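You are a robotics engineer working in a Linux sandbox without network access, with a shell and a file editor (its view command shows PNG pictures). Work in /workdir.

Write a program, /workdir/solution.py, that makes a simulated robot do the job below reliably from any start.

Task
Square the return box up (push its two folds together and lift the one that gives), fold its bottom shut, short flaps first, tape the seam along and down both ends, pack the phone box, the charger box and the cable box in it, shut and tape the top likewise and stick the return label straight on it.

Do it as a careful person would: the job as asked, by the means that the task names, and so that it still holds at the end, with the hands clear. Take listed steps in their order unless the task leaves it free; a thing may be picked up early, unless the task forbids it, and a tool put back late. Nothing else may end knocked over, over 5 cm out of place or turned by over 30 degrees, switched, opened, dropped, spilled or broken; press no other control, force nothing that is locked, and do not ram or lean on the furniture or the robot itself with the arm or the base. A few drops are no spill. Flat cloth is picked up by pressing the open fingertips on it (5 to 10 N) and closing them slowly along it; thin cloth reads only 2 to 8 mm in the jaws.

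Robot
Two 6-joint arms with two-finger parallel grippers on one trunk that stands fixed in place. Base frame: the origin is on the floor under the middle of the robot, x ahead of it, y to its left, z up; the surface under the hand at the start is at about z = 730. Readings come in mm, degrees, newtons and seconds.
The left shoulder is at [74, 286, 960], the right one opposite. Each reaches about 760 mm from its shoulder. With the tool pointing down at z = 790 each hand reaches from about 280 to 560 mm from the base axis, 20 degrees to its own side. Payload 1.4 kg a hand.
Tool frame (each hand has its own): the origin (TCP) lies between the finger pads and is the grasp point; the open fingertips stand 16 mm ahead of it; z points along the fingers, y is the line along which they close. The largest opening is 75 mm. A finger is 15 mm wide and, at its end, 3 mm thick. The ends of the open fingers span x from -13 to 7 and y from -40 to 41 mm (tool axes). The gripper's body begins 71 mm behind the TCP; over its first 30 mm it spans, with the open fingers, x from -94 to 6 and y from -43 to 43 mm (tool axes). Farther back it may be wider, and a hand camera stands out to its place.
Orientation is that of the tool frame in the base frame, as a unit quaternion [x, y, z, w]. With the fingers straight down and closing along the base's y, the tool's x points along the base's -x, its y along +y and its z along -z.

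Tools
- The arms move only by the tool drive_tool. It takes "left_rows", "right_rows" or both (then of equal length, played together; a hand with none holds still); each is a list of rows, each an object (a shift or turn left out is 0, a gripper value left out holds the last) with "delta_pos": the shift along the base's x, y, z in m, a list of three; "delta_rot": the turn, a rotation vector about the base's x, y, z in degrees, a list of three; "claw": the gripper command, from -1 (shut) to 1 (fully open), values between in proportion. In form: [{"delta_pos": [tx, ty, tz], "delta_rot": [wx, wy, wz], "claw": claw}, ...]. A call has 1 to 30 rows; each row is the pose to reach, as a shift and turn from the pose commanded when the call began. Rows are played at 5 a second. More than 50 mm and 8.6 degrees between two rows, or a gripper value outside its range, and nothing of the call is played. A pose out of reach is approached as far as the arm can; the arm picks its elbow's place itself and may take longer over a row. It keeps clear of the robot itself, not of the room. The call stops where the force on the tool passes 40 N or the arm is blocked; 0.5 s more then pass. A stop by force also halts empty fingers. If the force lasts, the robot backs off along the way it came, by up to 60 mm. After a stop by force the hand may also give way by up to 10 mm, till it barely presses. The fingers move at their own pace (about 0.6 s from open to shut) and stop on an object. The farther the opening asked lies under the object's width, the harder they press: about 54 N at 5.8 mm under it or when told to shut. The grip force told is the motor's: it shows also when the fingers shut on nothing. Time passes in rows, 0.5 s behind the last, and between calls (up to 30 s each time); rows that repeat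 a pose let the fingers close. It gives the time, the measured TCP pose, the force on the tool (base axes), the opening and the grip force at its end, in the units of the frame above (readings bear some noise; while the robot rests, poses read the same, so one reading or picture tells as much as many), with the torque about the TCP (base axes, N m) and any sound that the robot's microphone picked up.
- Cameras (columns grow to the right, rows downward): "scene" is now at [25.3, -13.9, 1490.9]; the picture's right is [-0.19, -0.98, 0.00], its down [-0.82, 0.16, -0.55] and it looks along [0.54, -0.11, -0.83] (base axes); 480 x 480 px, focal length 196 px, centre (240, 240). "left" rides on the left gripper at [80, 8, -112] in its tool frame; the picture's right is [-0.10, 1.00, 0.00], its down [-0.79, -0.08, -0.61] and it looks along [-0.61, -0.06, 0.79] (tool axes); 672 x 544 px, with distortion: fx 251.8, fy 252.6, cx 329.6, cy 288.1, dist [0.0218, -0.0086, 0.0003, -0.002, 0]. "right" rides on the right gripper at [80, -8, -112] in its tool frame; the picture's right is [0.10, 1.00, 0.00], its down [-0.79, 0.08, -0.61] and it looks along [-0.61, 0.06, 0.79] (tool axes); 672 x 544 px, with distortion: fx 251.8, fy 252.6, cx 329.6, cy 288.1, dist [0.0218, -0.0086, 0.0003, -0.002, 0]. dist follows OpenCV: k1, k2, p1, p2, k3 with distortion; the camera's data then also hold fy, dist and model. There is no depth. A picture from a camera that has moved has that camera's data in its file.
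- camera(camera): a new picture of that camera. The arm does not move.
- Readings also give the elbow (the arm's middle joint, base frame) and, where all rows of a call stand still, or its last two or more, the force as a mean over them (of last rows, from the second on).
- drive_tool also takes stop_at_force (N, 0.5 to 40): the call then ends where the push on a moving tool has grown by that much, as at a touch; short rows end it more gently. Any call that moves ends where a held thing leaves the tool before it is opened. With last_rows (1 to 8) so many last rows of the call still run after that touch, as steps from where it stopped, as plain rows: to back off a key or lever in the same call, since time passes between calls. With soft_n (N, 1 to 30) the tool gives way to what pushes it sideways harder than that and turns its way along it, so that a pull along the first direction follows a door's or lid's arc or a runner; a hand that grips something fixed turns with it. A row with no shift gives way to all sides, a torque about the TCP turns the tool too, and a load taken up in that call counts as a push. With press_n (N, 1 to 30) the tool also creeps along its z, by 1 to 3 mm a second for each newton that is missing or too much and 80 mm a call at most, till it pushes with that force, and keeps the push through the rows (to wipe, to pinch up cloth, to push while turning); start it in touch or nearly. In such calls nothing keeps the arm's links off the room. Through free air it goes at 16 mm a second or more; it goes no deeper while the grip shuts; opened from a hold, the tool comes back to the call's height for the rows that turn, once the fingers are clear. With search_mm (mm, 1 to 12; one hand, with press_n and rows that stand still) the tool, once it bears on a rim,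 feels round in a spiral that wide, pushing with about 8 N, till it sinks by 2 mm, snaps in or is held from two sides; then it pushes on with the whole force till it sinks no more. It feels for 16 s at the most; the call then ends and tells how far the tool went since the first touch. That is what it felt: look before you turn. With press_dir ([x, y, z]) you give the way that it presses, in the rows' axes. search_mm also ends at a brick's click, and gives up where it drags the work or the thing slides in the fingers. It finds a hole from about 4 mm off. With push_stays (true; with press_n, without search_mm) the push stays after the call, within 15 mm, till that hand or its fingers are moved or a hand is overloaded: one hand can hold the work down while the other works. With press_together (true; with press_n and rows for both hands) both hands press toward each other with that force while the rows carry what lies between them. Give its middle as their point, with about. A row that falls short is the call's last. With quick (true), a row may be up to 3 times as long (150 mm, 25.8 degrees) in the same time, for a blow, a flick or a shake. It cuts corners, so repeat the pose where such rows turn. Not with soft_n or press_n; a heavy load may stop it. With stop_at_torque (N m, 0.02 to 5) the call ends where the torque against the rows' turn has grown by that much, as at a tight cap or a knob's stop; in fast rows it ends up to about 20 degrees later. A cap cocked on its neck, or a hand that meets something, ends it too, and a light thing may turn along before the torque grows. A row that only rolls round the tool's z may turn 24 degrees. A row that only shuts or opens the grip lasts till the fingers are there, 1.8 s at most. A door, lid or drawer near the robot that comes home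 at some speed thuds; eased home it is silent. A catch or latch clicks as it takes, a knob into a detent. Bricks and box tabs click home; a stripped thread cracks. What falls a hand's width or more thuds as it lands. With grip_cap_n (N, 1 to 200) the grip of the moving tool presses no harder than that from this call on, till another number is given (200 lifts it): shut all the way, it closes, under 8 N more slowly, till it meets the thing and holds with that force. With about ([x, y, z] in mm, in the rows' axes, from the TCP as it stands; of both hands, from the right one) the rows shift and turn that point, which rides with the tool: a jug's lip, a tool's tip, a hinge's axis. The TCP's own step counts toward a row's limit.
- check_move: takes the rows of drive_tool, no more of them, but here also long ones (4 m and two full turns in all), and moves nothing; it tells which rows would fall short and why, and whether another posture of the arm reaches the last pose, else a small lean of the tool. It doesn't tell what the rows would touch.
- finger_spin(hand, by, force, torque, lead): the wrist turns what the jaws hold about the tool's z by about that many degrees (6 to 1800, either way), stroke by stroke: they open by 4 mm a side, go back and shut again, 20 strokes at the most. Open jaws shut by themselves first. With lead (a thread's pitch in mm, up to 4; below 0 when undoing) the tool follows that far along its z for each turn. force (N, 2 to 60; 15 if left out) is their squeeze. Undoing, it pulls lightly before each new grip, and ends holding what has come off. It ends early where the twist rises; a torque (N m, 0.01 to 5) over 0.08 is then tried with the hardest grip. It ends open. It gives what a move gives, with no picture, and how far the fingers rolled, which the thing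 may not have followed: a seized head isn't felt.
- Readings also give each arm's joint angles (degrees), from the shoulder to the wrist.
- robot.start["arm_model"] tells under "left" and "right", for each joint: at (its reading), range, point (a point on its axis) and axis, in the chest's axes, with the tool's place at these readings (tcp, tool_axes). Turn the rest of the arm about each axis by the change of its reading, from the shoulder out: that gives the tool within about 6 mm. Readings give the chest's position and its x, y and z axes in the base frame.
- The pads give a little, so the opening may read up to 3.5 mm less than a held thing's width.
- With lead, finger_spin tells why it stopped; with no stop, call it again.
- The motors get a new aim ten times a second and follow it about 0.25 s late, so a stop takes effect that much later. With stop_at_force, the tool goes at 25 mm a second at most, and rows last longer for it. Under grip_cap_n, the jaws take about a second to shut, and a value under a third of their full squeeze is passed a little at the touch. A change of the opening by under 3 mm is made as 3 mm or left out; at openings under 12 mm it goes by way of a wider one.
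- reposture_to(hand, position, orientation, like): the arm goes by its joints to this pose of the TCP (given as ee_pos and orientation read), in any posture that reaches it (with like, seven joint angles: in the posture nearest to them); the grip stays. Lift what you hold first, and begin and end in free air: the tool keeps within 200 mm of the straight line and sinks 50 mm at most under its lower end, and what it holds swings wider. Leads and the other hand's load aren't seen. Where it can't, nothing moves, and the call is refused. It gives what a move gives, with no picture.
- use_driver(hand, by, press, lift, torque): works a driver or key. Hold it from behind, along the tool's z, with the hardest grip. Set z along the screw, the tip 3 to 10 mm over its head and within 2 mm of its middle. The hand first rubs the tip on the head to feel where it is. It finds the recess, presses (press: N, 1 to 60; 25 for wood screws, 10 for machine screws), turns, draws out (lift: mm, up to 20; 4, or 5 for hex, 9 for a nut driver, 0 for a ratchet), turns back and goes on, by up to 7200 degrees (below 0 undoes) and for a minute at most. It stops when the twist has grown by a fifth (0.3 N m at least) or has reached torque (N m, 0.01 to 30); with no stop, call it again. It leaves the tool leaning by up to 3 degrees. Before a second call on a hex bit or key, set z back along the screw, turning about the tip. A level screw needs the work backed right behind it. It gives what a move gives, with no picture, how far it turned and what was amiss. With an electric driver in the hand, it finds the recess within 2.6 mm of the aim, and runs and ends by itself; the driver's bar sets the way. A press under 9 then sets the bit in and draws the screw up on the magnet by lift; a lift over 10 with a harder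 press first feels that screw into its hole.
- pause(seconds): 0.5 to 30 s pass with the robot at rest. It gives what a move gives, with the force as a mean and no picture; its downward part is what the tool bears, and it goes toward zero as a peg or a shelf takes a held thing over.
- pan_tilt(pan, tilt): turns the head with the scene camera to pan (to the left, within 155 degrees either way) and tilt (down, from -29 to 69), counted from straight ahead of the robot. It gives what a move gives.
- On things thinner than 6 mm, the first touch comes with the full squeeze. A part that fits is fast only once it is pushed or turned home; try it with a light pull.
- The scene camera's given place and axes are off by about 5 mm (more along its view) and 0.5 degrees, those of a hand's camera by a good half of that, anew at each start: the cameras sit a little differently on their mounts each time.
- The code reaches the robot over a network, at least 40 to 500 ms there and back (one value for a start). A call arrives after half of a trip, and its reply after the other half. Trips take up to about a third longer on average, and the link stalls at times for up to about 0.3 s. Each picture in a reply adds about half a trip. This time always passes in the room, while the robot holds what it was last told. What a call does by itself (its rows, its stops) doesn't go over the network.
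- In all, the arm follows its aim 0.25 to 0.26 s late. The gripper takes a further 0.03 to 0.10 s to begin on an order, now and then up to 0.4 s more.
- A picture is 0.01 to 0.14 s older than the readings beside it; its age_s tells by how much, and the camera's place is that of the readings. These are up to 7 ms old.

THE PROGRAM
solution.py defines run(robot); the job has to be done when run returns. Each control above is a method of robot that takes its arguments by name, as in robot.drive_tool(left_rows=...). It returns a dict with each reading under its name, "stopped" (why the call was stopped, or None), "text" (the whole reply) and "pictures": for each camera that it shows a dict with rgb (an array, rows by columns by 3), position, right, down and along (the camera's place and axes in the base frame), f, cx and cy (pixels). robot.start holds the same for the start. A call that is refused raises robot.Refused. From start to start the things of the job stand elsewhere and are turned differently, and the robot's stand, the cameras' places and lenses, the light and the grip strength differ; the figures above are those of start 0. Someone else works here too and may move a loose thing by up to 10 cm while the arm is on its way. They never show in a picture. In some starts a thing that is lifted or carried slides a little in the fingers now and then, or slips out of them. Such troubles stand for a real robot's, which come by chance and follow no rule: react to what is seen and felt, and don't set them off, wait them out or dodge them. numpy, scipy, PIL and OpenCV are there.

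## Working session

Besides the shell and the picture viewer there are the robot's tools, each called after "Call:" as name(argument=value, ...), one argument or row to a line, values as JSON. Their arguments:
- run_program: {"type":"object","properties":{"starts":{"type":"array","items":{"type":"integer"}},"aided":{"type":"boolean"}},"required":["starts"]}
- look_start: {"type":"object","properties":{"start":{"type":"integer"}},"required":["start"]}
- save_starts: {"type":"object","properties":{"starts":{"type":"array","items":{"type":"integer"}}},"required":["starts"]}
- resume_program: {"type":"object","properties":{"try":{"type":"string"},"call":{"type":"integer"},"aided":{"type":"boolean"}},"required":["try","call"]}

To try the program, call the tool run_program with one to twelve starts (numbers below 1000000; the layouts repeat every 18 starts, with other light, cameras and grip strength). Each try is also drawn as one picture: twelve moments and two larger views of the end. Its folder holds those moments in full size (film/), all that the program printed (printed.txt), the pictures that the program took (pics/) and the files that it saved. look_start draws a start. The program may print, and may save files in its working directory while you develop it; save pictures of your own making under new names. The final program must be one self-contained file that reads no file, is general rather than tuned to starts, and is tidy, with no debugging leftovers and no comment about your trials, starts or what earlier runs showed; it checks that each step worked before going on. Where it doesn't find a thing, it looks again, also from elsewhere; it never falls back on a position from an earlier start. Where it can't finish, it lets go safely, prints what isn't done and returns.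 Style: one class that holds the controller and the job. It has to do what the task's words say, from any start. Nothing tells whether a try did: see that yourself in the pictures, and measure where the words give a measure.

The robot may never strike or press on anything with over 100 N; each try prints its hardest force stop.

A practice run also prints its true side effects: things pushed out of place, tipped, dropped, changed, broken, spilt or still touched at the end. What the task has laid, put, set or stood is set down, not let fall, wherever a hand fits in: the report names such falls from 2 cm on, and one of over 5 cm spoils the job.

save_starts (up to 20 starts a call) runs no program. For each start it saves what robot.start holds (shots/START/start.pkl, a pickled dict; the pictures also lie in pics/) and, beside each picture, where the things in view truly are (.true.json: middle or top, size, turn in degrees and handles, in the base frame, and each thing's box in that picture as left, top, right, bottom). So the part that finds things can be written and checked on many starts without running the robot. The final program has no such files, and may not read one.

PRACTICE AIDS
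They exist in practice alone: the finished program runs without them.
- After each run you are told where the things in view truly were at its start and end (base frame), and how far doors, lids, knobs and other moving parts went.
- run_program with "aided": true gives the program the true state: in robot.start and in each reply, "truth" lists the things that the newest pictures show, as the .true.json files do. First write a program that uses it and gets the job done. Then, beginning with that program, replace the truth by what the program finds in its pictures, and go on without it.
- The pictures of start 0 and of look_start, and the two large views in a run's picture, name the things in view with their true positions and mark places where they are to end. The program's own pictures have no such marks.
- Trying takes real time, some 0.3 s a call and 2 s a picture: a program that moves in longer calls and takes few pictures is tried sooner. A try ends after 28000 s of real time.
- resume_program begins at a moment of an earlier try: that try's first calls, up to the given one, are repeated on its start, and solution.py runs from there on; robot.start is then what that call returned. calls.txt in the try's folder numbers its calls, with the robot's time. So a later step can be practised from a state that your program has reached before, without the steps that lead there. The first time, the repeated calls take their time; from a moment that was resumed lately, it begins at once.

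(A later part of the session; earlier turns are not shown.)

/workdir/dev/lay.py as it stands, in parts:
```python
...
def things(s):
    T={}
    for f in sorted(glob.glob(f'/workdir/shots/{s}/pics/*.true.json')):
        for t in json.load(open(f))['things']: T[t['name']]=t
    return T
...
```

```bash
cd /workdir/dev; cat lib.py; cat e18.py; cat e7.py
```

```text
def flat(c):
    t = c.T["return box"]
    u = dirn(t["yaw"])
    m = np.array(t["centre"]) + 70 * u; m[2] = 730
    return m, u

def wait(c, s):
    c.now = c.robot.pause(seconds=s); c.calls += 1

def square(c, upto=125):
    m, u = flat(c)
    t = np.radians(56)
    RL = frame(-Z * np.cos(t) + u * np.sin(t), np.cross(u, Z))
    t = np.radians(48)
    RR = frame(-Z * np.cos(t) + Y * np.sin(t), -X)
    A, B, C = m - 165 * u, m + 25 * u + 4 * Z, m + 165 * u
    w = 6
    low = TIP + [0, -w / 2 * np.sign(RR[2, 1]), 0]
    up = TIP + [0, (w / 2 + 2) * np.sign(RR[2, 1]), 0]
    c.play({"left": c.line(c.aim["left"], *at(A - 20 * u + 40 * Z, RL), -1, n=4), "right": c.line(c.aim["right"], *at(C + 25 * u + 40 * Z, RR, low), w / 37.5 - 1, n=4)})
    c.both(at(A - 15 * u + 6 * Z, RL), at(C + 20 * u + 7 * Z, RR, low), step=15)
    c.both(at(A - 4 * u + 5 * Z, RL), at(C + 9 * u + 6 * Z, RR, low), step=6)
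    c.both(at(A - 4 * u + 2 * Z, RL), at(C + 9 * u + 2 * Z, RR, low), step=6); c.show("touch")
    c.loads = {"left": [(TIP, -6 * u + 3 * Z)], "right": [(TIP, 6 * u + 1 * Z)]}
    c.both(c.aim["left"], c.aim["right"], n=4)
    def push(a, F):
        p = B + 140 * (u * np.cos(np.radians(a)) + Z * np.sin(np.radians(a)))
        d = unit(p - A - 4 * Z)
        c.loads = {"left": [(TIP, -F * (d @ u) * u + 2.5 * Z)], "right": [(up, F * d)]}
        c.both(c.aim["left"], at(p, RR, up), step=10, n=3)
    for a, F in ((12, 10), (15, 14), (30, 12), (50, 7), (70, 5), (90, 4), (108, 4)):
        push(a, F)
        if a == 30:
            c.state("a%d" % a)
            if c.T["left wall"]["now"] < 10: return False
    arc = lambda a: at(B + 140 * (u * np.cos(np.radians(a)) + Z * np.sin(np.radians(a))), RR, up)
    c.loads = {"left": [], "right": [(up, 8 * Z)]}
    c.both(c.aim["left"], arc(110), n=4)
    c.go("left", c.aim["left"][0] - 100 * u + 10 * Z); c.by("left", -60 * u + 120 * Z)
    c.state("alone")
    for a, F in ((125, 6), (upto, 4), (125, 2), (105, 1), (95, 0)):
        c.loads["right"] = [(up, F * Z)]
        c.go("right", *arc(a), step=10, n=3)
        if a == upto: c.state("a%d" % a)
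    c.by("right", 60 * u + 40 * Z, step=10)
    c.state("free")
    return True

def body(c):
    """middle of the tube and its axes: u along the long walls, w from front to back, v towards the top"""
    T = c.T
    f, b = np.array(T["return box"]["centre"]), np.array(T["back wall"]["centre"])
    return (f + b) / 2

def flip(c, m, u, deg, to, tilt=40, lift=40, F=5):
    """squeeze the end walls (u from the left hand to the right) and turn about u"""
    v = np.cross(Z, u)
    t = np.radians(tilt)
    w = 50
    def hands(p, a, gap):
        K = rot(-u, a)
        RL = K @ frame(u * np.cos(t) - Z * np.sin(t), Z)
        RR = frame(-u * np.cos(t) - Z * np.sin(t), -v)
        return at(p - (99 + gap) * u, RL, TIP), at(p + (99 + gap) * u, RR)
    a0, a1 = (-57, 33) if deg > 0 else (33, -57)
    L, R = hands(m + 60 * Z, a0, 60)
    c.play({"left": c.arc("left", c.aim["left"], *L, w / 37.5 - 1), "right": c.arc("right", c.aim["right"], *R, -1)})
    c.both(*hands(m, a0, 25), step=25)
    c.both(*hands(m, a0, 3), step=8); c.show("near")
    c.loads = {"left": [(TIP, -F * u)], "right": [(TIP, F * u)]}
    c.both(*hands(m, a0, 3), n=4); c.show("held")
    top = (m + to) / 2; top[2] = max(m[2], to[2]) + lift
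    c.state("held")
    c.both(*hands(np.r_[m[:2], m[2] + 30], a0, 3), step=5); c.show("up"); c.state("up")
    c.both(*hands(top, a0 * .7, 3), step=12, about=TIP)
    c.both(*hands(top, a1, 3), step=15, about=TIP); c.show("turned"); c.state("turned")
    c.both(*hands(to, a1, 3), step=8); c.show("down")
    c.loads = {h: [] for h in HANDS}
    c.both(*hands(to, a1, 3), n=4)
    c.both(*hands(to, a1, 30), step=10)
    c.both(*hands(to + 30 * Z, 0, 60))
    c.state("flipped")

LOCAL = {"return box": (0, 0, -72), "back wall": (0, 0, 72), "left wall": (-97, 0, 0), "right wall": (97, 0, 0)}
for _e, _s in (("bottom", -1), ("top", 1)):
    LOCAL.update({"front %s flap" % _e: (0, 46 * _s, -72), "back %s flap" % _e: (0, 46 * _s, 72), "left %s flap" % _e: (-97, 42 * _s, 0), "right %s flap" % _e: (97, 42 * _s, 0)})

def boxpose(c, tag="", cam="scene"):
    """centre and axes (u left->right, v bottom->top, w front->back) from a new picture's truth"""
    old, c.T = c.T, {}
    c.snap(cam)
    T = c.T; c.T = {**old, **T}
    names = [n for n in LOCAL if n in T and "centre" in T[n]]
    if len(names) < 3:
        print(tag, "box not seen", names); return c.mem.get("box", (np.array([420, 0, 804.0]), np.array([-Y, X, Z]).T))
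    A = np.array([LOCAL[n] for n in names], float); B = np.array([T[n]["pivot" if "flap" in n else "centre"] for n in names], float)
    while True:
        K = Rot.align_vectors(B - B.mean(0), A - A.mean(0))[0].as_matrix()
        m = B.mean(0) - K @ A.mean(0)
        e = np.linalg.norm(A @ K.T + m - B, axis=1)
        if e.max() < 14 or len(A) < 5: break
        A, B = np.delete(A, e.argmax(), 0), np.delete(B, e.argmax(), 0)
    g = lambda n: "%d" % round(T[n]["now"]) if n in T else "?"
    print(tag, "#%d" % c.calls, m.round(0), "u az %.0f el %.0f v %s" % (np.degrees(np.arctan2(K[1, 0], K[0, 0])), np.degrees(np.arcsin(K[2, 0])), K[:, 1].round(2)), "walls", g("left wall"), g("back wall"), g("right wall"),
          "bot lrfb", *[g(s + " bottom flap") for s in ("left", "right", "front", "back")], "top", *[g(s + " top flap") for s in ("left", "right", "front", "back")])
    c.mem["box"] = m, K
    return m, K

def can(c, h, *poses):
    p0, R0 = c.cmd[h]
    rows = [{"delta_pos": ((p - p0) / 1000).tolist(), "delta_rot": rotvec(R @ R0.T).tolist()} for p, R in poses]
    r = c.robot.check_move(**{h + "_rows": rows}); c.calls += 1
    return r

def level(m, K):
    u = unit(K[:, 0] * [1, 1, 0])
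    return np.r_[m[:2], 804.0], np.column_stack([u, np.cross(Z, u), Z])

def slide(c, m, u, m2, u2, z, F=1.5, half=75):
    P = lambda m, u, dz: [at(np.r_[m[:2], z + dz] + s * half * u, frame(-Z - 0.35 * s * u * [0, 1, 0], -X)) for h, s in zip(HANDS, (-1, 1))]
    a, b = P(m, u, 50)
    c.play({"left": c.arc("left", c.aim["left"], *a, -1), "right": c.arc("right", c.aim["right"], *b, -1)})
    c.both(*P(m, u, 4), step=15)
    c.loads = {h: [(TIP, F * Z)] for h in HANDS}
    c.both(*P(m, u, 3), n=4); c.show("press")
    rows = [P(m + (m2 - m) * k / 12, unit(u + (u2 - u) * k / 12), 3) for k in range(1, 13)]
    c.play({h: [r[i] + (None,) for r in rows] for i, h in enumerate(HANDS)}); c.show("slid")
    c.loads = {h: [] for h in HANDS}
    c.both(*P(m2, u2, 60))

def standup(c, m, K, to, yaw, t=42, deg=90):
    u = K[:, 0]
    t = np.radians(t)
    Rb = frame([0, np.cos(t), -np.sin(t)], [0, 0, -1])
    pb = np.array([97, -106, -30.0])
    p, R = m + K @ pb, K @ Rb
    c.swing("right", p - 50 * R[:, 2] + 40 * Z, R, 0.2)
    c.go("right", p - 40 * R[:, 2])
    c.go("right", p, step=15); c.show("in", ["right"], np.zeros(3))
    c.grip("right", -1, 6, grip_cap_n=30); c.show("grip", ["right"], np.zeros(3))
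    boxpose(c, "held")
    for a in np.linspace(0, deg, 7)[1:]:
        s = a / deg
        Ka = rot(Z, yaw * s) @ rot(-u, a) @ K
        ma = m + (np.r_[to, 0] - m) * s
        ma[2] = 731 + 116 * np.sin(np.radians(a)) + 74 * np.cos(np.radians(a))
        c.loads["right"] = [(np.zeros(3), -0.7 * Z)]
        c.go("right", ma + Ka @ pb, Ka @ Rb, step=20, turn=5)
        boxpose(c, "a%d" % a)
    c.loads["right"] = []
    c.grip("right", 0)
    c.by("right", -45 * c.aim["right"][1][:, 2] + 10 * Z)
    c.park("right")

def turnflat(c, goal, u2):
    m, u = flat(c)
    P = lambda m, u, z: [at(m + s * 110 * u + z * Z, frame(-Z - 0.2 * s * -Y + 0.15 * X, -X)) for h, s in zip(HANDS, (-1, 1))]
    a, b = P(m, u, 60)
    c.play({"left": c.arc("left", c.aim["left"], *a, -1), "right": c.arc("right", c.aim["right"], *b, -1)})
    c.both(*P(m, u, 12), step=15)
    c.loads = {h: [(TIP, 4 * Z)] for h in HANDS}
    c.both(*P(m, u, 11), n=4)
    c.both(*P(goal, u2, 11), step=8)
    c.loads = {h: [] for h in HANDS}
    c.both(*P(goal, u2, 70))
    c.state("turned")

def clampflip(c, m, u, to, u2=None, F=4, w=35, tau=24, d0=40, deg=90, lift=None, half=96):
    """squeeze the end walls at m (u from the left hand to the right) and turn by deg, near side up"""
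    pt = np.array([-12.0, 0, 16])
    u2 = u if u2 is None else u2
    def hands(p, u, d, gap):
        t = np.radians(tau + max(0, gap - 25) * .5)
        dev = np.cos(np.radians(d)) * np.cross(Z, u) - np.sin(np.radians(d)) * Z
        return [at(p + s * (half + gap) * u, frame(-s * u * np.cos(t) + dev * np.sin(t), dev), pt) for s in (-1, 1)]
    L, R = hands(m + 70 * Z, u, 80, 60)
    c.play({"left": c.arc("left", c.aim["left"], *L, w / 37.5 - 1), "right": c.arc("right", c.aim["right"], *R, w / 37.5 - 1)})
    c.both(*hands(m, u, d0, 20), step=25)
    c.both(*hands(m, u, d0, 5), step=8); c.show("near", point=pt)
    c.loads = {"left": [(pt, -F * u)], "right": [(pt, F * u)]}
    c.both(*hands(m, u, d0, 0), n=4); c.show("held", point=pt)
    boxpose(c, "held")
    top = (m + to) / 2; top[2] = lift or 730 + 148
    c.loads = {"left": [(pt, -F * u - .65 * Z)], "right": [(pt, F * u - .65 * Z)]}
    c.both(*hands(np.r_[m[:2], m[2] + 30], u, d0, 0), step=8); c.show("up", point=pt); boxpose(c, "up")
    for dz in (45, 60, 75):
        c.both(*hands(np.r_[m[:2], m[2] + dz], u, d0, 0), step=4); c.show("z%d" % dz, point=pt); boxpose(c)
    top = np.r_[m[:2], m[2] + 75]
    for k in (.08, .16, .3, .5, .7):
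        c.both(*hands(top, u, d0 + deg * k, 0), step=5, turn=2, about=pt); c.show("k%.2f" % k, point=pt); boxpose(c)
    c.both(*hands(top, u2, d0 + deg * .9, 0), step=15, about=pt); c.show("turned", point=pt); boxpose(c, "turned")
    c.both(*hands(to, u2, d0 + deg, 0), step=8, about=pt); c.show("down", point=pt)
    c.loads = {h: [] for h in HANDS}
    c.both(*hands(to, u2, d0 + deg, 2), n=4)
    c.both(*hands(to, u2, d0 + deg, 25), step=10)
    c.both(*hands(to + 30 * Z, u2, 80, 60))
    return boxpose(c, "flipped")

def tipup(c, m, K, to, yaw=0, h="right", t0=38, verbose=True):
    """pinch the upper near flap and tip the tube over its far edge"""
    u, v = K[:, 0], K[:, 1]
    def tool(t, v):
        t = np.radians(t)
        return frame(np.cos(t) * v - np.sin(t) * Z, np.cross(v, Z) * (1 if h == "right" else -1))
    def hold(a):
        s = a / 90
        Ka = rot(Z, yaw * s) @ rot(-u, a) @ K
        ma = m + (np.r_[to, 0] - m) * s
        ma[2] = 730 + 116 * np.sin(np.radians(a)) + 74 * np.cos(np.radians(a))
        return ma + Ka @ [0, -104, 72], tool(np.clip(a, t0, 80), rot(Z, yaw * s) @ v)
    R = tool(t0, v)
    upw = R[:, 1] * np.sign(R[2, 1])
    edge = m + K @ [0, -116, 70]
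    p = edge + 12 * R[:, 2] + 16 * upw
    c.swing(h, p - 45 * R[:, 2] + 10 * Z, R, 0.5)
    c.go(h, p, step=15); c.show("in", [h], np.zeros(3))
    if verbose: boxpose(c, "in")
    P = m + K @ [0, -104, 72] + [15, 0, 60]
    c.play({h: [(p + (P - p) * k / 8, R, 0.5 - 1.5 * k / 8) for k in range(1, 9)] + [(P, R, -1)] * 2}, grip_cap_n=40); c.show("grip", [h], np.zeros(3))
    if verbose: boxpose(c, "held")
    c.loads[h] = [(np.array([0, 0, 50.0]), -1.3 * Z)]
    c.go(h, P + [20, 0, 55], tool(t0 + 10, v), step=12)
    if verbose: boxpose(c, "hang")
    v2 = rot(Z, yaw) @ v
    foot = np.r_[to, 730] - 72 * v2
    arc = lambda a, dz=0: foot + 263 * (np.sin(np.radians(a)) * v2 + np.cos(np.radians(a)) * Z) + dz * Z
    c.go(h, arc(6, 15), tool(78, v2), step=15, turn=4)
    if verbose: boxpose(c, "over")
    for a in (6, 14, 23, 33.2):
        c.loads[h] = [(np.array([0, 0, 50.0]), -0.6 * Z)]
        c.go(h, arc(a), tool(80, v2), step=10)
        if verbose: boxpose(c, "a%d" % a)
    c.loads[h] = []
    c.grip(h, -0.3)
    c.go(h, c.aim[h][0] + 45 * Z - 10 * v2, tool(68, v2))
    c.park(h)
    return boxpose(c, "stood")

def standing(c, tag="box"):
    """middle, direction of the long walls (to the right), of the short walls (away) and the rim's height"""
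    m, K = boxpose(c, tag)
    T = c.T
    ax = lambda *ns: next(np.array(T[n]["axis"]) * [1, 1, 0] for n in ns if n in T)
    e = "bottom" if K[2, 1] < 0 else "top"
    u = unit(ax("back %s flap" % e, "front %s flap" % e)); w = unit(ax("right %s flap" % e, "left %s flap" % e))
    u, w = u * -np.sign(u[1]), w * np.sign(w[0])
    m = np.mean([T["%s %s flap" % (s, e)]["pivot"] for s in ("left", "right")], axis=0)
    return m, u, w

def shorts(c, m, u, w, angles, rho=52, tilt=22):
    n = np.cross(w, Z)
    def hands(a, out=0):
        a = np.radians(a)
        P = []
        for s in (-1, 1):
            t = np.radians(tilt)
            R = frame(-Z * np.cos(t) - s * n * np.sin(t), -w)
            d, nn = -s * n * np.sin(a) + Z * np.cos(a), s * n * np.cos(a) + Z * np.sin(a)
            P.append(at(m + s * 95 * u - 38 * w + rho * d + (6 + out) * nn, R))
        return P
    L, R = hands(0, 30)
    c.play({"left": c.arc("left", c.aim["left"], *L, -1), "right": c.arc("right", c.aim["right"], *R, -1)})
    a0 = 0
    c.both(*hands(0, 3), step=10)
    for a, hold in angles:
        if hold < 0:
            a0 = a
            c.both(*hands(a, 3), step=15); boxpose(c, "back to %d" % a); continue
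        rows = [hands(k) for k in np.arange(a0, a + (.1 if a > a0 else -.1), 5 if a > a0 else -5)]
        c.play({h: [r[i] + (None,) for r in rows] for i, h in enumerate(HANDS)})
        if hold: wait(c, hold)
        c.show("a%d" % a, ["right"]); boxpose(c, "a%d" % a)
        a0 = a
    return hands

START, RESUME = 7, ("035_start7", "standing")

def go(c, robot):
    m, u, w = standing(c)
    print(m, u, w)
    shorts(c, m, u, w, [(45, 0), (0, 0), (90, 0), (20, 0), (120, 0), (50, 0), (120, 10), (50, 0), (145, 0), (60, 0)])
    c.both((c.aim["left"][0] + 70 * Z, c.aim["left"][1]), (c.aim["right"][0] + 70 * Z, c.aim["right"][1]))
    c.park("left"); c.park("right")
    boxpose(c, "free")
    c.mark("shorts")

START, RESUME = 7, None

def carry(c, h, name, to, yaw):
    t = c.T[name]
    p = np.array(t["centre"]); p[2] = 752
    tilt = 0 if name == "charger box" else 22
    R = max((frame(-Z, s * dirn(t["yaw"])) @ rot(Y, k * tilt) for s in (1, -1) for k in (1, -1)), key=lambda R: margin(h, p + 60 * Z, R))
    c.swing(h, p + 60 * Z, R, 1)
    c.go(h, p, step=25)
    c.grip(h, -1, 6, grip_cap_n=15); c.show(name, [h])
    c.go(h, p + 50 * Z)
    q = np.array([*to, 753])
    R2 = max((rot(Z, yaw - t["yaw"] + k) @ R for k in (0, 90, 180, 270)), key=lambda R: margin(h, q + 50 * Z, R))
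    c.swing(h, q + 50 * Z, R2)
    c.go(h, q, step=15)
    c.grip(h, 1)
    c.go(h, q + 100 * Z)

def go(c, robot):
    c.park("right")
    carry(c, "left", "charger box", (300, 300), 0)
    carry(c, "left", "cable box", (500, 300), 0)
    c.state("cleared")
    m, u = flat(c)
    R = radial("right", m, 170)
    c.swing("right", *at(m + 60 * Z, R), -1)
    c.go("right", *at(m + 12 * Z, R), step=15)
    c.loads["right"] = [(TIP, 4 * Z)]
    c.grip("right", None); c.show("press", ["right"])
    goal = np.array([400, -70, 730.0])
    c.go("right", *at(goal + 12 * Z, R), step=15); c.show("dragged", ["right"])
    c.loads["right"] = []
    c.by("right", 80 * Z)
    c.state("dragged")
    m, u = flat(c)
    P = lambda m, u, z: [at(m + s * 110 * u + z * Z, radial(h, m + s * 110 * u, 170)) for h, s in zip(HANDS, (-1, 1))]
    a, b = P(m, u, 60)
    c.play({"left": c.arc("left", c.aim["left"], *a, -1), "right": c.arc("right", c.aim["right"], *b, -1)})
    c.both(*P(m, u, 12), step=15)
    c.loads = {h: [(TIP, 4 * Z)] for h in HANDS}
    c.both(*P(m, u, 11), n=4); c.show("press")
    c.both(*P(goal, -Y, 11), step=8); c.show("turned")
    c.loads = {h: [] for h in HANDS}
    c.both(*P(goal, -Y, 70))
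    c.state("turned")
    c.mark("flat")
    square(c)


def square(c):
    zl, zr = 2, 9
    m, u = flat(c)
    t = np.radians(58)
    RL = frame(-Z * np.cos(t) + u * np.sin(t), -X)
    t = np.radians(48)
    RR = frame(-Z * np.cos(t) - u * np.sin(t), -X)
    A, B, C = m - 165 * u, m + 25 * u + 4 * Z, m + 165 * u
    c.both(at(A - 20 * u + 60 * Z, RL), at(C + 20 * u + 60 * Z, RR), -1)
    c.both(at(A - 20 * u + zl * Z, RL), at(C + 20 * u + zr * Z, RR), step=15)
    c.both(at(A - 2 * u + zl * Z, RL), at(C + 2 * u + zr * Z, RR), step=5); c.show("touch")
    def push(a, F):
        p = B + 140 * (u * np.cos(np.radians(a)) + Z * np.sin(np.radians(a)))
        d = unit(p - A - 4 * Z)
        c.loads = {"left": [(TIP, -F * (d @ u) * u)], "right": [(TIP, F * d)]}
        c.both(c.aim["left"], at(p, RR), step=10, n=3); c.show("a%d" % a, ["right"])
    push(2, 5)
    for a, F in ((12, 10), (15, 16), (30, 12), (50, 7), (70, 5), (90, 4), (110, 4)):
        push(a, F)
        c.state("a%d" % a)
    if c.T["left wall"]["now"] < 30: return
    c.mark("square")
    push(125, 4); c.state("a125"); c.show("", ["left"])
    c.snap("right"); c.snap("left")
    push(110, 2); c.state("a110")
    push(95, 0.5); c.state("a95")
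    c.loads = {h: [] for h in HANDS}
    c.both((c.aim["left"][0] - 30 * u + 30 * Z, RL), (c.aim["right"][0] + 50 * u + 40 * Z, RR), step=10)
    c.state("free")
    wait(c, 10)
    c.state("later")
    c.mark("free")
```

```bash
cd /workdir/dev; cat dry.py geo.py lay.py camlib.py edgefit.py errmodel.py; cat pr.sh v.py; ls ../runs | tail -5; ls ../runs/036_start7
```

```text
# kinematic stand-in: readings equal commands
import sys, pickle, runpy, os, io, contextlib
from base import *
class Fake:
    class Refused(Exception): pass
    def __init__(s,start):
        s.start=pickle.load(open(f'/workdir/shots/{start}/start.pkl','rb')); s.now=dict(s.start); s.now['truth']=[]; s.n=0; import json; s.start['truth']=json.load(open(f'/workdir/shots/{start}/pics/000_scene.true.json'))['things']
    def drive_tool(s,**k):
        s.now=dict(s.now); s.n+=1
        for h in HANDS:
            rows=k.get(h+'_rows')
            if rows:
                assert len(rows)<=30
                last=(np.zeros(3),np.eye(3))
                for r in rows:
                    cur=(np.array(r['delta_pos'])*1000,Rot.from_rotvec(np.radians(r['delta_rot'])).as_matrix())
                    assert np.linalg.norm(cur[0]-last[0])<50 and np.linalg.norm(rotvec(cur[1]@last[1].T))<8.6,(h,cur,last)
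                    last=cur
                s.now[h+'_ee_pos']=np.array(s.now[h+'_ee_pos'])+cur[0]
                s.now[h+'_orientation']=Rot.from_matrix(cur[1]@Rot.from_quat(s.now[h+'_orientation']).as_matrix()).as_quat()
        return s.now
    def camera(s,camera): return dict(pictures=s.start['pictures'],truth=[dict(name='return box',centre=[400,0,732],yaw=-90),dict(name='return box left wall',now=90),dict(name='return box back wall',now=90,centre=[400,0,872])] if  os.environ.get('FLAT') else getattr(s,'T',[]))
    def fake(s,c):
        s.now=dict(c.now); s.T=list(c.T.values())
        for h in HANDS: s.now[h+'_ee_pos']=c.cmd[h][0]; s.now[h+'_orientation']=Rot.from_matrix(c.cmd[h][1]).as_quat()
    def check_move(s,**k): return dict(text='every row is in reach')
    def pause(s,seconds): return s.now
    def pan_tilt(s,**k): return s.now
os.chdir('/workdir/tmp'); f=Fake(int(sys.argv[1]))
with contextlib.redirect_stdout(io.StringIO()) as o:
    try: runpy.run_path('/workdir/solution.py')['run'](f); err=None
    except Exception as e:
        import traceback; err=traceback.format_exc()
print('calls',f.n,'OK' if not err else err[-700:])
from base import *
def _lerp(P, n=4):
    P = np.array(P, float); return np.vstack([np.linspace(a, b, n, endpoint=False) for a, b in zip(P, P[1:])] + [P[-1:]])
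PROF = _lerp([(16, -13, 3), (-11, -23, 10), (-30, -42, 19), (-48, -68, 30), (-56, -90, 32), (-71, -94, 32)], 3)   # z, xmin, thickness
def fingers(w):
    out = []
    for z, x0, th in PROF:
        for x in np.linspace(x0, 6, 4):
            for s in (1, -1):
                out += [(x, s * w / 2, z, 0), (x, s * (w / 2 + th), z, 0)]
    return np.array(out, float)
BODY = np.array([(x, y, z, 0) for x in np.linspace(-94, 6, 5) for y in (-43, 0, 43) for z in (-71, -87)] +
                [(-44, 0, z, 30) for z in (-100, -120, -140, -166, -185)] + [(x, 0, -122, 5) for x in (0, 20, 40, 60)] + [(85, 0, -118, 20)], float)
def hand_points(p, R, w, h=None, part="all"):
    L = BODY if part == "body" else np.vstack([fingers(w), BODY])
    P = np.c_[p + L[:, :3] @ R.T, L[:, 3]]
    if h:
        q = ik(h, p, R)
        if q is not None:
            sh, el, w5, W, _, _ = fk_points(h, q)
            P = np.vstack([P, np.c_[np.linspace(W, w5, 3), [36] * 3], np.c_[np.linspace(w5, el, 8), [36] * 8], np.c_[np.linspace(el, sh, 6)[:-1], [42] * 5]])
    return P
def sd_box(P, c, K, half):
    d = np.abs((P[:, :3] - c) @ K) - half
    return (np.linalg.norm(np.maximum(d, 0), axis=1) + np.minimum(d.max(1), 0) - P[:, 3]).min()
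def slab(P):
    return sd_box(P, np.array([0, 0, 905.0]), np.eye(3), np.array([200, 450, 15.0]))
def table(P):
    return (P[:, 2] - P[:, 3]).min() - 730
def apart(P, Q):
    return (np.linalg.norm(P[:, None, :3] - Q[None, :, :3], axis=2) - P[:, None, 3] - Q[None, :, 3]).min()
import json,glob,pickle,numpy as np,cv2
from PIL import Image
def things(s):
    T={}
    for f in sorted(glob.glob(f'/workdir/shots/{s}/pics/*.true.json')):
        for t in json.load(open(f))['things']: T[t['name']]=t
    return T
def rect(c,sz,yaw):
    a=np.radians(yaw);u=np.array([np.cos(a),np.sin(a)]);v=np.array([-u[1],u[0]])
    return np.array([np.array(c[:2])+i*u*sz[0]/2+j*v*sz[1]/2 for i,j in((1,1),(1,-1),(-1,-1),(-1,1))])
FLAT={'front bottom flap':(-70,-81),'front top flap':(-70,81),'left bottom flap':(-95,-77),'left top flap':(-95,77),'left wall':(-95,0),'back wall':(70,0),'back bottom flap':(70,-81),'back top flap':(70,81),'right wall':(95,0),'right bottom flap':(95,-77),'right top flap':(95,77)}
def carton(T):
    n=[k for k in FLAT if 'return box '+k in T]
    A=np.array([complex(*FLAT[k]) for k in n]);B=np.array([complex(*T['return box '+k]['centre'][:2]) for k in n])
    r=((B-B.mean())*np.conj(A-A.mean())).sum();r/=abs(r);c=B.mean()-r*A.mean()
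    return np.array([c.real,c.imag]),np.degrees(np.angle(r))
if __name__=='__main__':
    ims=[]
    for s in range(18):
        T=things(s); im=np.full((200,280,3),255,np.uint8); f=lambda P:np.c_[(450-P[:,1])/4.3,(950-P[:,0])/4.3].astype(np.int32)
        for v in range(200,900,100): cv2.line(im,(0,int((950-v)/4.3)),(280,int((950-v)/4.3)),(225,225,225))
        for v in range(-700,500,100): cv2.line(im,(int((450-v)/4.3),0),(int((450-v)/4.3),200),(225,225,225) if v else (150,150,150))
        for n,col in(('phone box',(90,90,90)),('charger box',(0,0,255)),('cable box',(255,140,0)),('label feeder',(0,0,0)),('return label',(255,0,255)),('red tape gun',(255,0,0)),('box leaflet',(0,160,0))):
            if n in T: cv2.polylines(im,[f(rect(T[n]['centre'],T[n]['size'],T[n]['yaw']))],True,col)
        c,yaw=carton(T);t=dict(yaw=round(yaw))
        cv2.polylines(im,[f(rect(c,[330,232],t['yaw']))],True,(140,80,20),2); cv2.putText(im,str(s),(3,14),0,.5,(0,0,0))
        im[-1]=0;im[:,-1]=0;ims.append(im)
        print(s,c.round(),t['yaw'],*[(n[:7],T[n]['centre'][:2],T[n]['yaw']) for n in('return label','red tape gun') if n in T])
    Image.fromarray(np.vstack([np.hstack(ims[i:i+6]) for i in(0,6,12)])).save('/workdir/tmp/a.png')
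import json, numpy as np, cv2
from PIL import Image
from base import *
class Cam:
    def __init__(s,d,rgb=None):
        s.p=np.array(d['position'],float); M=np.column_stack([d['right'],d['down'],d['along']]).astype(float)
        u,_,v=np.linalg.svd(M); s.R=u@v
        s.K=np.array([[d['f'],0,d['cx']],[0,d.get('fy',d['f']),d['cy']],[0,0,1.]]); s.dist=np.array(d.get('dist',np.zeros(5)),float)
        s.rgb=d.get('rgb') if rgb is None else rgb
    def proj(s,P):
        P=np.asarray(P,float); q=(P.reshape(-1,3)-s.p)@s.R
        z=np.maximum(q[:,2],1e-3); x=q[:,0]/z; y=q[:,1]/z; r2=np.minimum(x*x+y*y,4.0); k1,k2,p1,p2,k3=s.dist
        g=1+k1*r2+k2*r2*r2
        u=x*g+2*p1*x*y+p2*(r2+2*x*x); v=y*g+p1*(r2+2*y*y)+2*p2*x*y
        return np.stack([u*s.K[0,0]+s.K[0,2],v*s.K[1,1]+s.K[1,2]],-1).reshape(P.shape[:-1]+(2,))
    def ray(s,uv):
        uv=np.asarray(uv,float); n=cv2.undistortPoints(uv.reshape(-1,1,2),s.K,s.dist).reshape(-1,2)
        d=np.c_[n,np.ones(len(n))]@s.R.T
        return (d/np.linalg.norm(d,axis=1,keepdims=True)).reshape(uv.shape[:-1]+(3,))
    def onz(s,uv,z):
        d=s.ray(uv); return s.p+d*((z-s.p[2])/d[...,2:3])
    def ortho(s,z,xr,yr,res=1.0):
        xs=np.arange(xr[1],xr[0],-res); ys=np.arange(yr[1],yr[0],-res)
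        G=np.stack(list(np.meshgrid(xs,ys,indexing='ij'))+[np.full((len(xs),len(ys)),z)],-1)
        m=s.proj(G).astype(np.float32)
        return cv2.remap(s.rgb,m[...,0],m[...,1],cv2.INTER_CUBIC)
def load(f):
    f=f[:-4] if f.endswith('.png') else f
    return Cam(json.load(open(f+'.json')),np.array(Image.open(f+'.png').convert('RGB')))
def grid(im,xr,yr,res,step=50):
    im=im.copy()
    for x in range(int(np.ceil(xr[0]/step))*step,int(xr[1]),step):
        r=int((xr[1]-x)/res); im[r,::3]=(255,255,0); cv2.putText(im,str(x),(2,r-2),0,0.4,(255,255,0),1)
    for y in range(int(np.ceil(yr[0]/step))*step,int(yr[1]),step):
        c=min(int((yr[1]-y)/res),im.shape[1]-1); im[::3,c]=(255,255,0); cv2.putText(im,str(y),(c+2,12),0,0.4,(255,255,0),1)
    return im
def save(im,f='/workdir/tmp/a.png'): Image.fromarray(im).save(f)
from camlib import *
import copy, pickle
from scipy.ndimage import map_coordinates
GRIP=np.array([(262,245),(272,245),(272,385),(392,385),(392,250),(408,250),(500,340),(560,390),(470,544),(200,544),(112,390),(170,330)])
def gmask():
    m=np.zeros((544,672),np.uint8); cv2.fillPoly(m,[GRIP],1); return cv2.dilate(m,np.ones((15,15)))>0
GM=gmask()
def cuboid_edges(c,size,yaw,eye):
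    R=rot(Z,yaw); h=np.array(size)/2; E=[]
    vis=lambda a,s:(R[:,a]*s)@(eye-(c+R[:,a]*s*h[a]))>0
    for a in range(3):
        b,d=(a+1)%3,(a+2)%3
        for sb in(-1,1):
            for sd in(-1,1):
                if vis(b,sb)!=vis(d,sd):
                    m=c+R[:,b]*sb*h[b]+R[:,d]*sd*h[d]; E.append((m-R[:,a]*h[a],m+R[:,a]*h[a]))
    return E
def samples(E,step=6):
    P=[];D=[]
    for a,b in E:
        L=np.linalg.norm(b-a); n=max(2,int(L/step))
        for t in (np.arange(n)+.5)/n*.86+.07: P.append(a+(b-a)*t); D.append((b-a)/L)
    return np.array(P),np.array(D)
def grads(rgb,s=1.0):
    f=np.sqrt(rgb.astype(np.float32)+8); f=cv2.GaussianBlur(f,(0,0),s)
    g=f.mean(2,keepdims=True); f=g+2.0*(f-g)
    return cv2.Sobel(f,-1,1,0)/8,cv2.Sobel(f,-1,0,1)/8
def resp(G,uv,n):
    u=uv[...,0].astype(np.float32); v=uv[...,1].astype(np.float32)
    gx=cv2.remap(G[0],u,v,cv2.INTER_LINEAR); gy=cv2.remap(G[1],u,v,cv2.INTER_LINEAR)
    return np.linalg.norm(gx*n[:,None,0:1]+gy*n[:,None,1:2],axis=-1)
def moved(cam,x):
    c=copy.copy(cam); c.R=Rot.from_rotvec(np.radians(x[:3])).as_matrix()@cam.R; c.p=cam.p+x[3:6]; return c
def normals(c,P,D):
    uv=c.proj(P); t=c.proj(P+D)-uv; t/=np.linalg.norm(t,axis=1,keepdims=True)+1e-9
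    ok=(uv[:,0]>5)&(uv[:,0]<666)&(uv[:,1]>5)&(uv[:,1]<538)&((P-c.p)@c.R[:,2]>30)
    ok[ok]=~GM[uv[ok,1].astype(int),uv[ok,0].astype(int)]
    return uv,np.c_[-t[:,1],t[:,0]],ok
def fitcam(cam,P,D,x0=None):
    G=grads(cam.rgb); G2=grads(cam.rgb,2.5); x=np.zeros(6) if x0 is None else x0.copy()
    if x0 is None:
        uv,n,ok=normals(cam,P,D); a=np.arange(-7,7.1,.7)
        C=[cam.R@[i,j,k] for i in a for j in a for k in(-4,-2,0,2,4)]
        Q=P[ok][::2]
        U=np.stack([moved(cam,np.r_[w,0,0,0]).proj(Q) for w in C],1)
        x[:3]=C[np.minimum(resp(G2,U,n[ok][::2]),.5).sum(0).argmax()]
    for rng in(12,9,6,4,3,2.5,2.5):
        c=moved(cam,x); uv,n,ok=normals(c,P,D); s=np.arange(-rng,rng+.01,.25)
        r=resp(G,uv[:,None]+n[:,None]*s[None,:,None],n); k=(r*np.exp(-.5*(s/rng)**2)).argmax(1); d=s[k]; ok&=r.max(1)>.15
        J=np.stack([((moved(cam,x+e*1e-2).proj(P)-uv)*n).sum(1)/1e-2 for e in np.eye(6)],1)
        dx=np.zeros(6); pr=np.diag([.01]*3+[.003]*3)
        for it in range(8):
            w=ok/(1+((d-J@dx)/(rng/4))**2)**2
            H=J.T@(J*w[:,None])+pr; dx=np.linalg.solve(H,J.T@(w*d)-pr@x)
        x=x+dx
    return x,ok.sum(),(np.abs(d-J@dx)[ok]<1).mean(),np.sqrt(np.diag(np.linalg.inv(H))),H
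def scene_edges(T,eye):
    E=[]
    for n in('phone box','charger box','cable box','return label'):
        t=T[n]; sz=np.array(t['size']); sz[2]=max(sz[2],.2); E+=cuboid_edges(np.array(t['centre']),sz,t['yaw'],eye)
    t=T['return box front bottom flap']; a=np.array(T['return box left wall']['centre']); b=np.array(T['return box back wall']['centre'])
    u=b-a; u[2]=0; u=unit(u); v=np.cross(Z,u); c=a+u*95; c[2]=735.5
    E+=cuboid_edges(c,[330,231,9],np.degrees(np.arctan2(u[1],u[0])),eye)
    return E
if __name__=='__main__':
    out={}
    for s in(6,7):
        log,sc,tr=pickle.load(open(f'/workdir/runs/005_start{s}/log.pkl','rb')); T={t['name']:t for l in log for t in l['truth']}
        ims=[]; out[s]=[]
        for l in log:
            cam=Cam(l['pic']); P,D=samples(scene_edges(T,cam.p)); x,n,inl,sd,H=fitcam(cam,P,D)
            h=l['h']; p=np.array(l['now'][h+'_ee_pos']); R=Rot.from_quat(l['now'][h+'_orientation']).as_matrix()
            c=moved(cam,x); dp=c.p+c.R@cam.R.T@(p-cam.p)-p
            q=np.delete(l['now'][h+'_joint angles'],2)
            print(s,h[0],q.round(0),'rot tool',(R.T@x[:3]).round(1),'dTCP',dp.round(0),n,round(inl,2))
            out[s].append(dict(h=h,q=q,p=p,R=R,x=x,dp=dp,inl=inl,H=H,cam=(cam.p,cam.R),cmd=l['cmd'],F=l['now'][h+'_contact_force']))
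            im=cam.rgb.copy()
            for u in np.clip(c.proj(P),-5,999): cv2.circle(im,(int(round(u[0])),int(round(u[1]))),1,(255,0,0),-1)
            ims.append(im[:400])
        save(np.vstack([np.hstack(ims[0:2]),np.hstack(ims[24:26])]),f'/workdir/tmp/fit{s}.png')
    pickle.dump(out,open('/workdir/tmp/camfit.pkl','wb'))
from edgefit import *
from scipy.optimize import least_squares
out=pickle.load(open('/workdir/tmp/camfit.pkl','rb'))
def jac(h,q):
    s=1 if h=='left' else -1
    sh,el,w5,w,tcp,R=fk_points(h,q); az=np.radians(-s*q[0]); e=np.array([np.cos(az),np.sin(az),0]); n=np.cross(Z,e)
    a6=unit(np.cross(n,w-w5))*(-s)
    ax=[-s*Z,n,n,n,a6,-s*R[:,2]]; pt=[np.array([60,300*s,960.]),sh,el,w5,w,w]
    return np.array(ax),np.array(pt),(sh,el,w5,w,tcp,R)
def torques(h,q,m=(1.0,0.9,0.4,0.9)):
    ax,pt,(sh,el,w5,w,tcp,R)=jac(h,q)
    C=[((sh+el)/2,1),((el+w5)/2,2),((w5+w)/2,3),(w+70*R[:,2],5)]
    t=np.zeros(6)
    for (c,last),mm in zip(C,m):
        for j in range(last+1): t[j]+=ax[j]@np.cross(c-pt[j],-9.81*mm*Z)/1000
    return t
if __name__=='__main__':
  for s in out:
    for h in HANDS:
        L=[o for o in out[s] if o['h']==h and o['inl']>.7]
        for name in('offs','offs+mount','offs+mount+flex'):
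            A=[];B=[];W=[]
            for o in L:
                q=ik(h,o['p'],o['R']); ax,pt,_=jac(h,q); cp=o['cam'][0]
                J=np.vstack([ax.T,np.cross(ax,cp-pt).T*np.pi/180])
                M=np.zeros((6,6)); M[:3,:3]=o['R']; M[3:,3:]=o['R']
                t=torques(h,q)
                a=[J]
                if 'mount' in name: a.append(M)
                if 'flex' in name: a.append((J*t)[:,1:5])
                A.append(np.hstack(a)); B.append(o['x'])
            A=np.array(A);B=np.array(B); w=np.array([1/.2]*3+[1/1.5]*3)
            pr=np.r_[[1/3]*6,[1/.4]*3,[1/3]*3,[1/2]*4][:A.shape[2]]
            x=np.linalg.lstsq(np.vstack([(A*w[None,:,None]).reshape(-1,A.shape[2]),np.diag(pr)]),np.r_[(B*w).ravel(),np.zeros(len(pr))],rcond=None)[0]
            r=B-A@x
            print(s,h,len(L),name,x.round(2),'rms',np.sqrt((r**2).mean(0)).round(2))
#!/bin/bash
d=$(ls -d /workdir/runs/* | tail -1); echo $d; cat $d/printed.txt | cut -c1-260; ls $d/pics | grep png | tr '\n' ' '; tail -1 $d/calls.txt; date
#!/usr/bin/env python3
# usage: v.py out.png scale [crop l,t,r,b] [rot] files...
import sys
from PIL import Image, ImageDraw
a=sys.argv[1:]; out=a.pop(0); s=float(a.pop(0)); crop=None; r=False; cols=None
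while True:
    if a[0].count(',')==3: crop=tuple(map(int,a.pop(0).split(',')))
    elif a[0]=='rot': r=True; a.pop(0)
    elif a[0].startswith('cols='): cols=int(a.pop(0)[5:])
    else: break
ims=[]
for f in a:
    im=Image.open(f).convert('RGB')
    if crop: im=im.crop(crop)
    if r: im=im.rotate(180)
    im=im.resize((int(im.width*s),int(im.height*s)),Image.LANCZOS)
    ImageDraw.Draw(im).text((3,3),f.split('/')[-1],fill=(255,255,0))
    ims.append(im)
w=max(i.width for i in ims); h=max(i.height for i in ims)
cols=cols or max(1,min(len(ims),1700//w)); rows=-(-len(ims)//cols)
W=Image.new('RGB',(cols*w,rows*h))
for k,i in enumerate(ims): W.paste(i,((k%cols)*w,(k//cols)*h))
W.save(out)
032_start7
033_start7
034_start7
035_start7
036_start7
calls.txt
film
film.png
log.pkl
marks.pkl
pics
printed.txt
solution.py
```

View /workdir/start0/pics/000_scene.png

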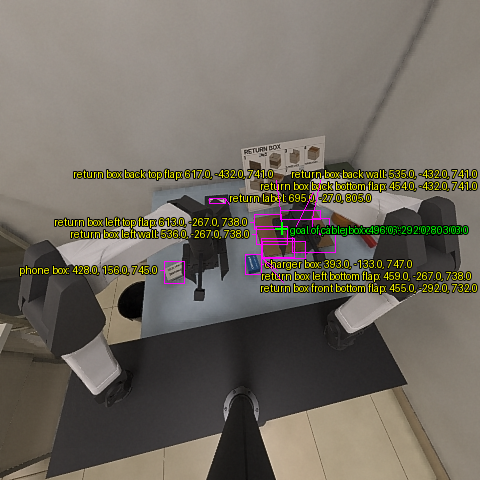

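```bash
cd /workdir/dev; cat e3.py e4.py e5.py e6.py; for d in 008 009 010 011 012 013; do ls ../runs/${d}_*/pics | grep png | tr '\n' ' '; echo; done; python3 - <<'E'
import lay,json
T=lay.things(7)
for k in T:
    if 'gun' in k or 'label' in k or 'tape' in k: print(json.dumps(T[k]))
E
```

```text
def run(robot):
    c = Ctl(robot, 7)
    try:
        print(open("/workdir/dev/pr.sh").read()[:20])
    except Exception as e:
        print(e)
    try:
        go(c, robot)
    finally:
        c.dump()

def go(c, robot):
    G = rot(Z, -5); g0 = np.array([504, -579, 759.])
    t = 35
    Rg = frame(-Z, -X) @ rot(Y, -t)
    R = G @ Rg
    p = g0 + G @ [-55, -17, -6]
    c.swing("right", p + [0, 0, 150], R, 0.6)
    c.go("right", p, step=25)
    c.grip("right", -1)
    p1, R1 = c.pose("right")
    Rg = G.T @ R1
    roller = R1.T @ (g0 + G @ [140.5, -49.5, 0] - p1)
    com = R1.T @ (g0 + G @ [10, -5, 0] - p1)
    W = (com, -5.0 * Z)
    c.loads["right"] = [W]
    c.go("right", p + [0, 0, 200], step=15, n=20)
    def gun(pos, lean, side=0):
        gx = rot(Y, -lean) @ -Z
        Gm = rot(X, side) @ np.column_stack([gx, np.cross(-Y, gx), -Y])
        Rt = Gm @ Rg
        return np.array(pos, float) - Rt @ roller, Rt
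    def tell(tag):
        p, R = c.pose("right")
        gx = (R @ Rg.T)[:, 0]
        print(tag, "roller", (p + R @ roller).round(1), "lean %.1f side %.1f" % (np.degrees(np.arctan2(gx[0], -gx[2])), np.degrees(np.arcsin(gx[1]))), "F", c.force("right"),
              "dq", (ik("right", *c.read("right")) - ik("right", *c.cmd["right"])).round(1))
    tell("lift")
    c.swing("right", *gun([490, -230, 815], 15)); tell("hang")
    RR = radial("left", [400, -160, 735], 138)
    c.swing("left", [400, -160, 850], RR, 1)
    c.go("left", [400, -160, 748], step=20); c.show("hold", ["left"])
    c.go("right", *gun([490, -230, 775], 10), step=20); tell("near")
    c.go("right", *gun([490, -230, 760], 10), step=5); tell("near")
    for f in (3, 8, 14):
        c.loads["right"] = [W, (roller, f * Z)]
        c.grip("right", None, 3); tell("f%d" % f)
    c.snap("left")
    for x in range(480, 430, -15):
        c.go("right", *gun([x, -230, 760], 10), step=8); tell("x%d" % x)
    c.snap("left")
    for lean in (0, -4):
        c.go("right", *gun([440, -230, 760], lean), about=roller, turn=4); tell("lean%d" % lean)
    c.go("right", *gun([410, -230, 760], -4), step=8); tell("x")
    c.snap("left")
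    c.loads["right"] = [W]
    c.go("right", *gun([410, -230, 810], 10), step=8, about=roller); tell("up")
    c.snap("left")

START, RESUME = 7, None

def carry(c, h, name, to, yaw):
    t = c.T[name]
    p = np.array(t["centre"]); p[2] = 752
    tilt = 0 if name == "charger box" else 22
    R = max((frame(-Z, s * dirn(t["yaw"])) @ rot(Y, k * tilt) for s in (1, -1) for k in (1, -1)), key=lambda R: margin(h, p + 60 * Z, R))
    c.swing(h, p + 60 * Z, R, 1)
    c.go(h, p, step=25)
    c.grip(h, -1, 6, grip_cap_n=15); c.show(name, [h])
    c.go(h, p + 50 * Z)
    q = np.array([*to, 753])
    R2 = max((rot(Z, yaw - t["yaw"] + k) @ R for k in (0, 90, 180, 270)), key=lambda R: margin(h, q + 50 * Z, R))
    c.swing(h, q + 50 * Z, R2)
    c.go(h, q, step=15)
    c.grip(h, 1)
    c.go(h, q + 100 * Z)

def flat(c):
    t = c.T["return box"]
    u = dirn(t["yaw"])
    m = np.array(t["centre"]) + 70 * u; m[2] = 730
    return m, u

def go(c, robot):
    c.park("right")
    carry(c, "left", "charger box", (330, 260), 0)
    carry(c, "left", "cable box", (450, 260), 0)
    c.state("cleared")
    m, u = flat(c)
    R = radial("right", m, 170)
    c.swing("right", *at(m + 60 * Z, R), -1)
    c.go("right", *at(m + 12 * Z, R), step=15)
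    c.loads["right"] = [(TIP, 4 * Z)]
    c.grip("right", None); c.show("press", ["right"])
    goal = np.array([400, -50, 730.0])
    c.go("right", *at(goal + 12 * Z, R), step=15); c.show("dragged", ["right"])
    c.loads["right"] = []
    c.by("right", 80 * Z)
    c.state("dragged")
    m, u = flat(c)
    P = lambda m, u, z: [at(m + s * 110 * u + z * Z, radial(h, m + s * 110 * u, 170)) for h, s in zip(HANDS, (-1, 1))]
    a, b = P(m, u, 60)
    c.play({"left": c.arc("left", c.aim["left"], *a, -1), "right": c.arc("right", c.aim["right"], *b, -1)})
    c.both(*P(m, u, 12), step=15)
    c.loads = {h: [(TIP, 4 * Z)] for h in HANDS}
    c.both(*P(m, u, 11), n=4); c.show("press")
    c.both(*P(goal, -Y, 11), step=8); c.show("turned")
    c.loads = {h: [] for h in HANDS}
    c.both(*P(goal, -Y, 70))
    c.state("turned")
    c.mark("flat")
    square(c)

def square(c):
    m, u = flat(c)
    RL = frame(-Z * np.cos(.45) + u * np.sin(.45), -X)
    RR = frame(-Z * np.cos(.6) - u * np.sin(.6), -X)
    A, B = m - 165 * u, m + 25 * u + 4 * Z
    c.both(at(A - 20 * u + 60 * Z, RL), at(m + 185 * u + 60 * Z, RR), -1)
    c.both(at(A - 20 * u + 2 * Z, RL), at(m + 185 * u + 4 * Z, RR), step=15); c.show("down")
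    c.both(at(A - 2 * u + 2 * Z, RL), at(m + 167 * u + 5 * Z, RR), step=5); c.show("touch")
    c.loads = {"left": [(TIP, -4 * u)], "right": [(TIP, 4 * u)]}
    c.both(c.aim["left"], c.aim["right"], n=4); c.show("push")
    c.state("push"); c.snap("right")
    for a, r in ((10, 140), (25, 138), (45, 130), (70, 120), (90, 115), (110, 115)):
        if a > 30:
            c.loads = {"left": [(TIP, -2 * u)], "right": [(TIP, 2 * u)]}
        c.both(c.aim["left"], at(B + r * (u * np.cos(np.radians(a)) + Z * np.sin(np.radians(a))), RR), step=8); c.show("a%d" % a)
        c.state("a%d" % a)
    c.mark("over")
    c.loads = {h: [] for h in HANDS}
    c.by("right", 120 * u, step=10)
    c.state("let go")
    robot_pause(c, 10)
    c.state("later")

def robot_pause(c, s):
    c.now = c.robot.pause(seconds=s); c.calls += 1

START, RESUME = 7, ("011_start7", "flat")

def go(c, robot):
    for zl, zr in ((2, 9), (2, 12), (5, 6)):
        m, u = flat(c)
        t = np.radians(48)
        RL = frame(-Z * np.cos(t) + u * np.sin(t), -X)
        RR = frame(-Z * np.cos(t) - u * np.sin(t), -X)
        A, C = m - 165 * u, m + 165 * u
        c.both(at(A - 20 * u + 60 * Z, RL), at(C + 20 * u + 60 * Z, RR), -1)
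        c.both(at(A - 20 * u + zl * Z, RL), at(C + 20 * u + zr * Z, RR), step=15)
        c.both(at(A - 2 * u + zl * Z, RL), at(C + 2 * u + zr * Z, RR), step=5); c.show("touch")
        for F, up in ((5, 0), (8, 20), (15, 25), (22, 25), (28, 25)):
            c.loads = {"left": [(TIP, -F * u)], "right": [(TIP, F * u)]}
            c.both(c.aim["left"], at(C + 2 * u + (zr + up) * Z, RR), n=4); c.show("F%d" % F)
            if F > 20:
                c.state()
        c.snap("right"); c.snap("left")
        c.loads = {h: [] for h in HANDS}
        c.both(at(A - 2 * u + zl * Z, RL), at(C + 2 * u + zr * Z, RR), n=5)
        c.both(at(A - 20 * u + zl * Z, RL), at(C + 20 * u + zr * Z, RR), step=15)
        c.state("free")
        if c.T["left wall"]["now"] > 8:
            break

START, RESUME = 7, ("011_start7", "flat")

def go(c, robot):
    zl, zr = 2, 9
    m, u = flat(c)
    t = np.radians(44)
    RL = frame(-Z * np.cos(t) + u * np.sin(t), -X)
    t = np.radians(48)
    RR = frame(-Z * np.cos(t) - u * np.sin(t), -X)
    A, B, C = m - 165 * u, m + 25 * u + 4 * Z, m + 165 * u
    c.both(at(A - 20 * u + 60 * Z, RL), at(C + 20 * u + 60 * Z, RR), -1)
    c.both(at(A - 20 * u + zl * Z, RL), at(C + 20 * u + zr * Z, RR), step=15)
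    c.both(at(A - 2 * u + zl * Z, RL), at(C + 2 * u + zr * Z, RR), step=5); c.show("touch")
    for F, up in ((5, 0), (6, 25), (9, 25), (12, 25), (15, 25), (18, 25)):
        c.loads = {"left": [(TIP, -F * u)], "right": [(TIP, F * u)]}
        c.both(c.aim["left"], at(C + 2 * u + (zr + up) * Z, RR), n=4); c.show("F%d" % F, ["right"])
        if up:
            c.state()
            if c.T["left wall"]["now"] > 6:
                break
    arc = lambda a, r: at(B + r * (u * np.cos(np.radians(a)) + Z * np.sin(np.radians(a))), RR)
    for a, r, F in ((22, 138, 5), (35, 130, 3), (50, 120, 2), (70, 115, 0), (88, 115, 0)):
        c.loads = {"left": [(TIP, -F * u)], "right": [(TIP, F * u)]}
        c.both(c.aim["left"], arc(a, r), step=8); c.show("a%d" % a)
        c.state("a%d" % a)
    c.mark("square")
    if c.T["left wall"]["now"] < 30: return
    for a in (88, 105, 120):
        c.go("right", *arc(a, 115), step=10); c.show("a%d" % a)
        c.state("a%d" % a)
        c.go("right", *arc(60, 115), step=10)
        c.go("right", *arc(25, 130), step=10)
        c.state("back")
        wait(c, 5)
        c.state("later")
        c.go("right", *arc(60, 115), step=10)
000_left.png 000_right.png 000_scene.png 018_left.png 023_left.png 036_left.png 037_scene.png 041_left.png 
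000_left.png 000_right.png 000_scene.png 
000_left.png 000_right.png 000_scene.png 017_left.png 023_left.png 028_left.png 
000_left.png 000_right.png 000_scene.png 026_scene.png 034_scene.png 042_scene.png 048_scene.png 049_right.png 051_scene.png 053_scene.png 055_scene.png 057_scene.png 059_scene.png 061_scene.png 063_scene.png 066_scene.png 
043_scene.png 053_scene.png 055_scene.png 056_right.png 057_left.png 060_scene.png 
044_scene.png 051_scene.png 053_scene.png 055_scene.png 057_scene.png 059_scene.png 061_scene.png 063_scene.png 065_scene.png 067_scene.png 069_scene.png 071_scene.png 074_scene.png 077_scene.png 080_scene.png 083_scene.png 085_scene.png 088_scene.png 091_scene.png 093_scene.png 
{"name": "return label", "centre": [647.0, 22.0, 805.0], "size": [76.0, 114.0, 0.0], "yaw": -92.0, "tilt": 0, "foot_top_z": [804.0, 806.0], "box": [225, 187, 244, 207]}
{"name": "label feeder", "centre": [673.0, 21.0, 767.0], "size": [120.0, 118.0, 75.0], "yaw": -92.0, "tilt": 0, "foot_top_z": [730.0, 805.0], "box": [221, 183, 249, 212]}
```

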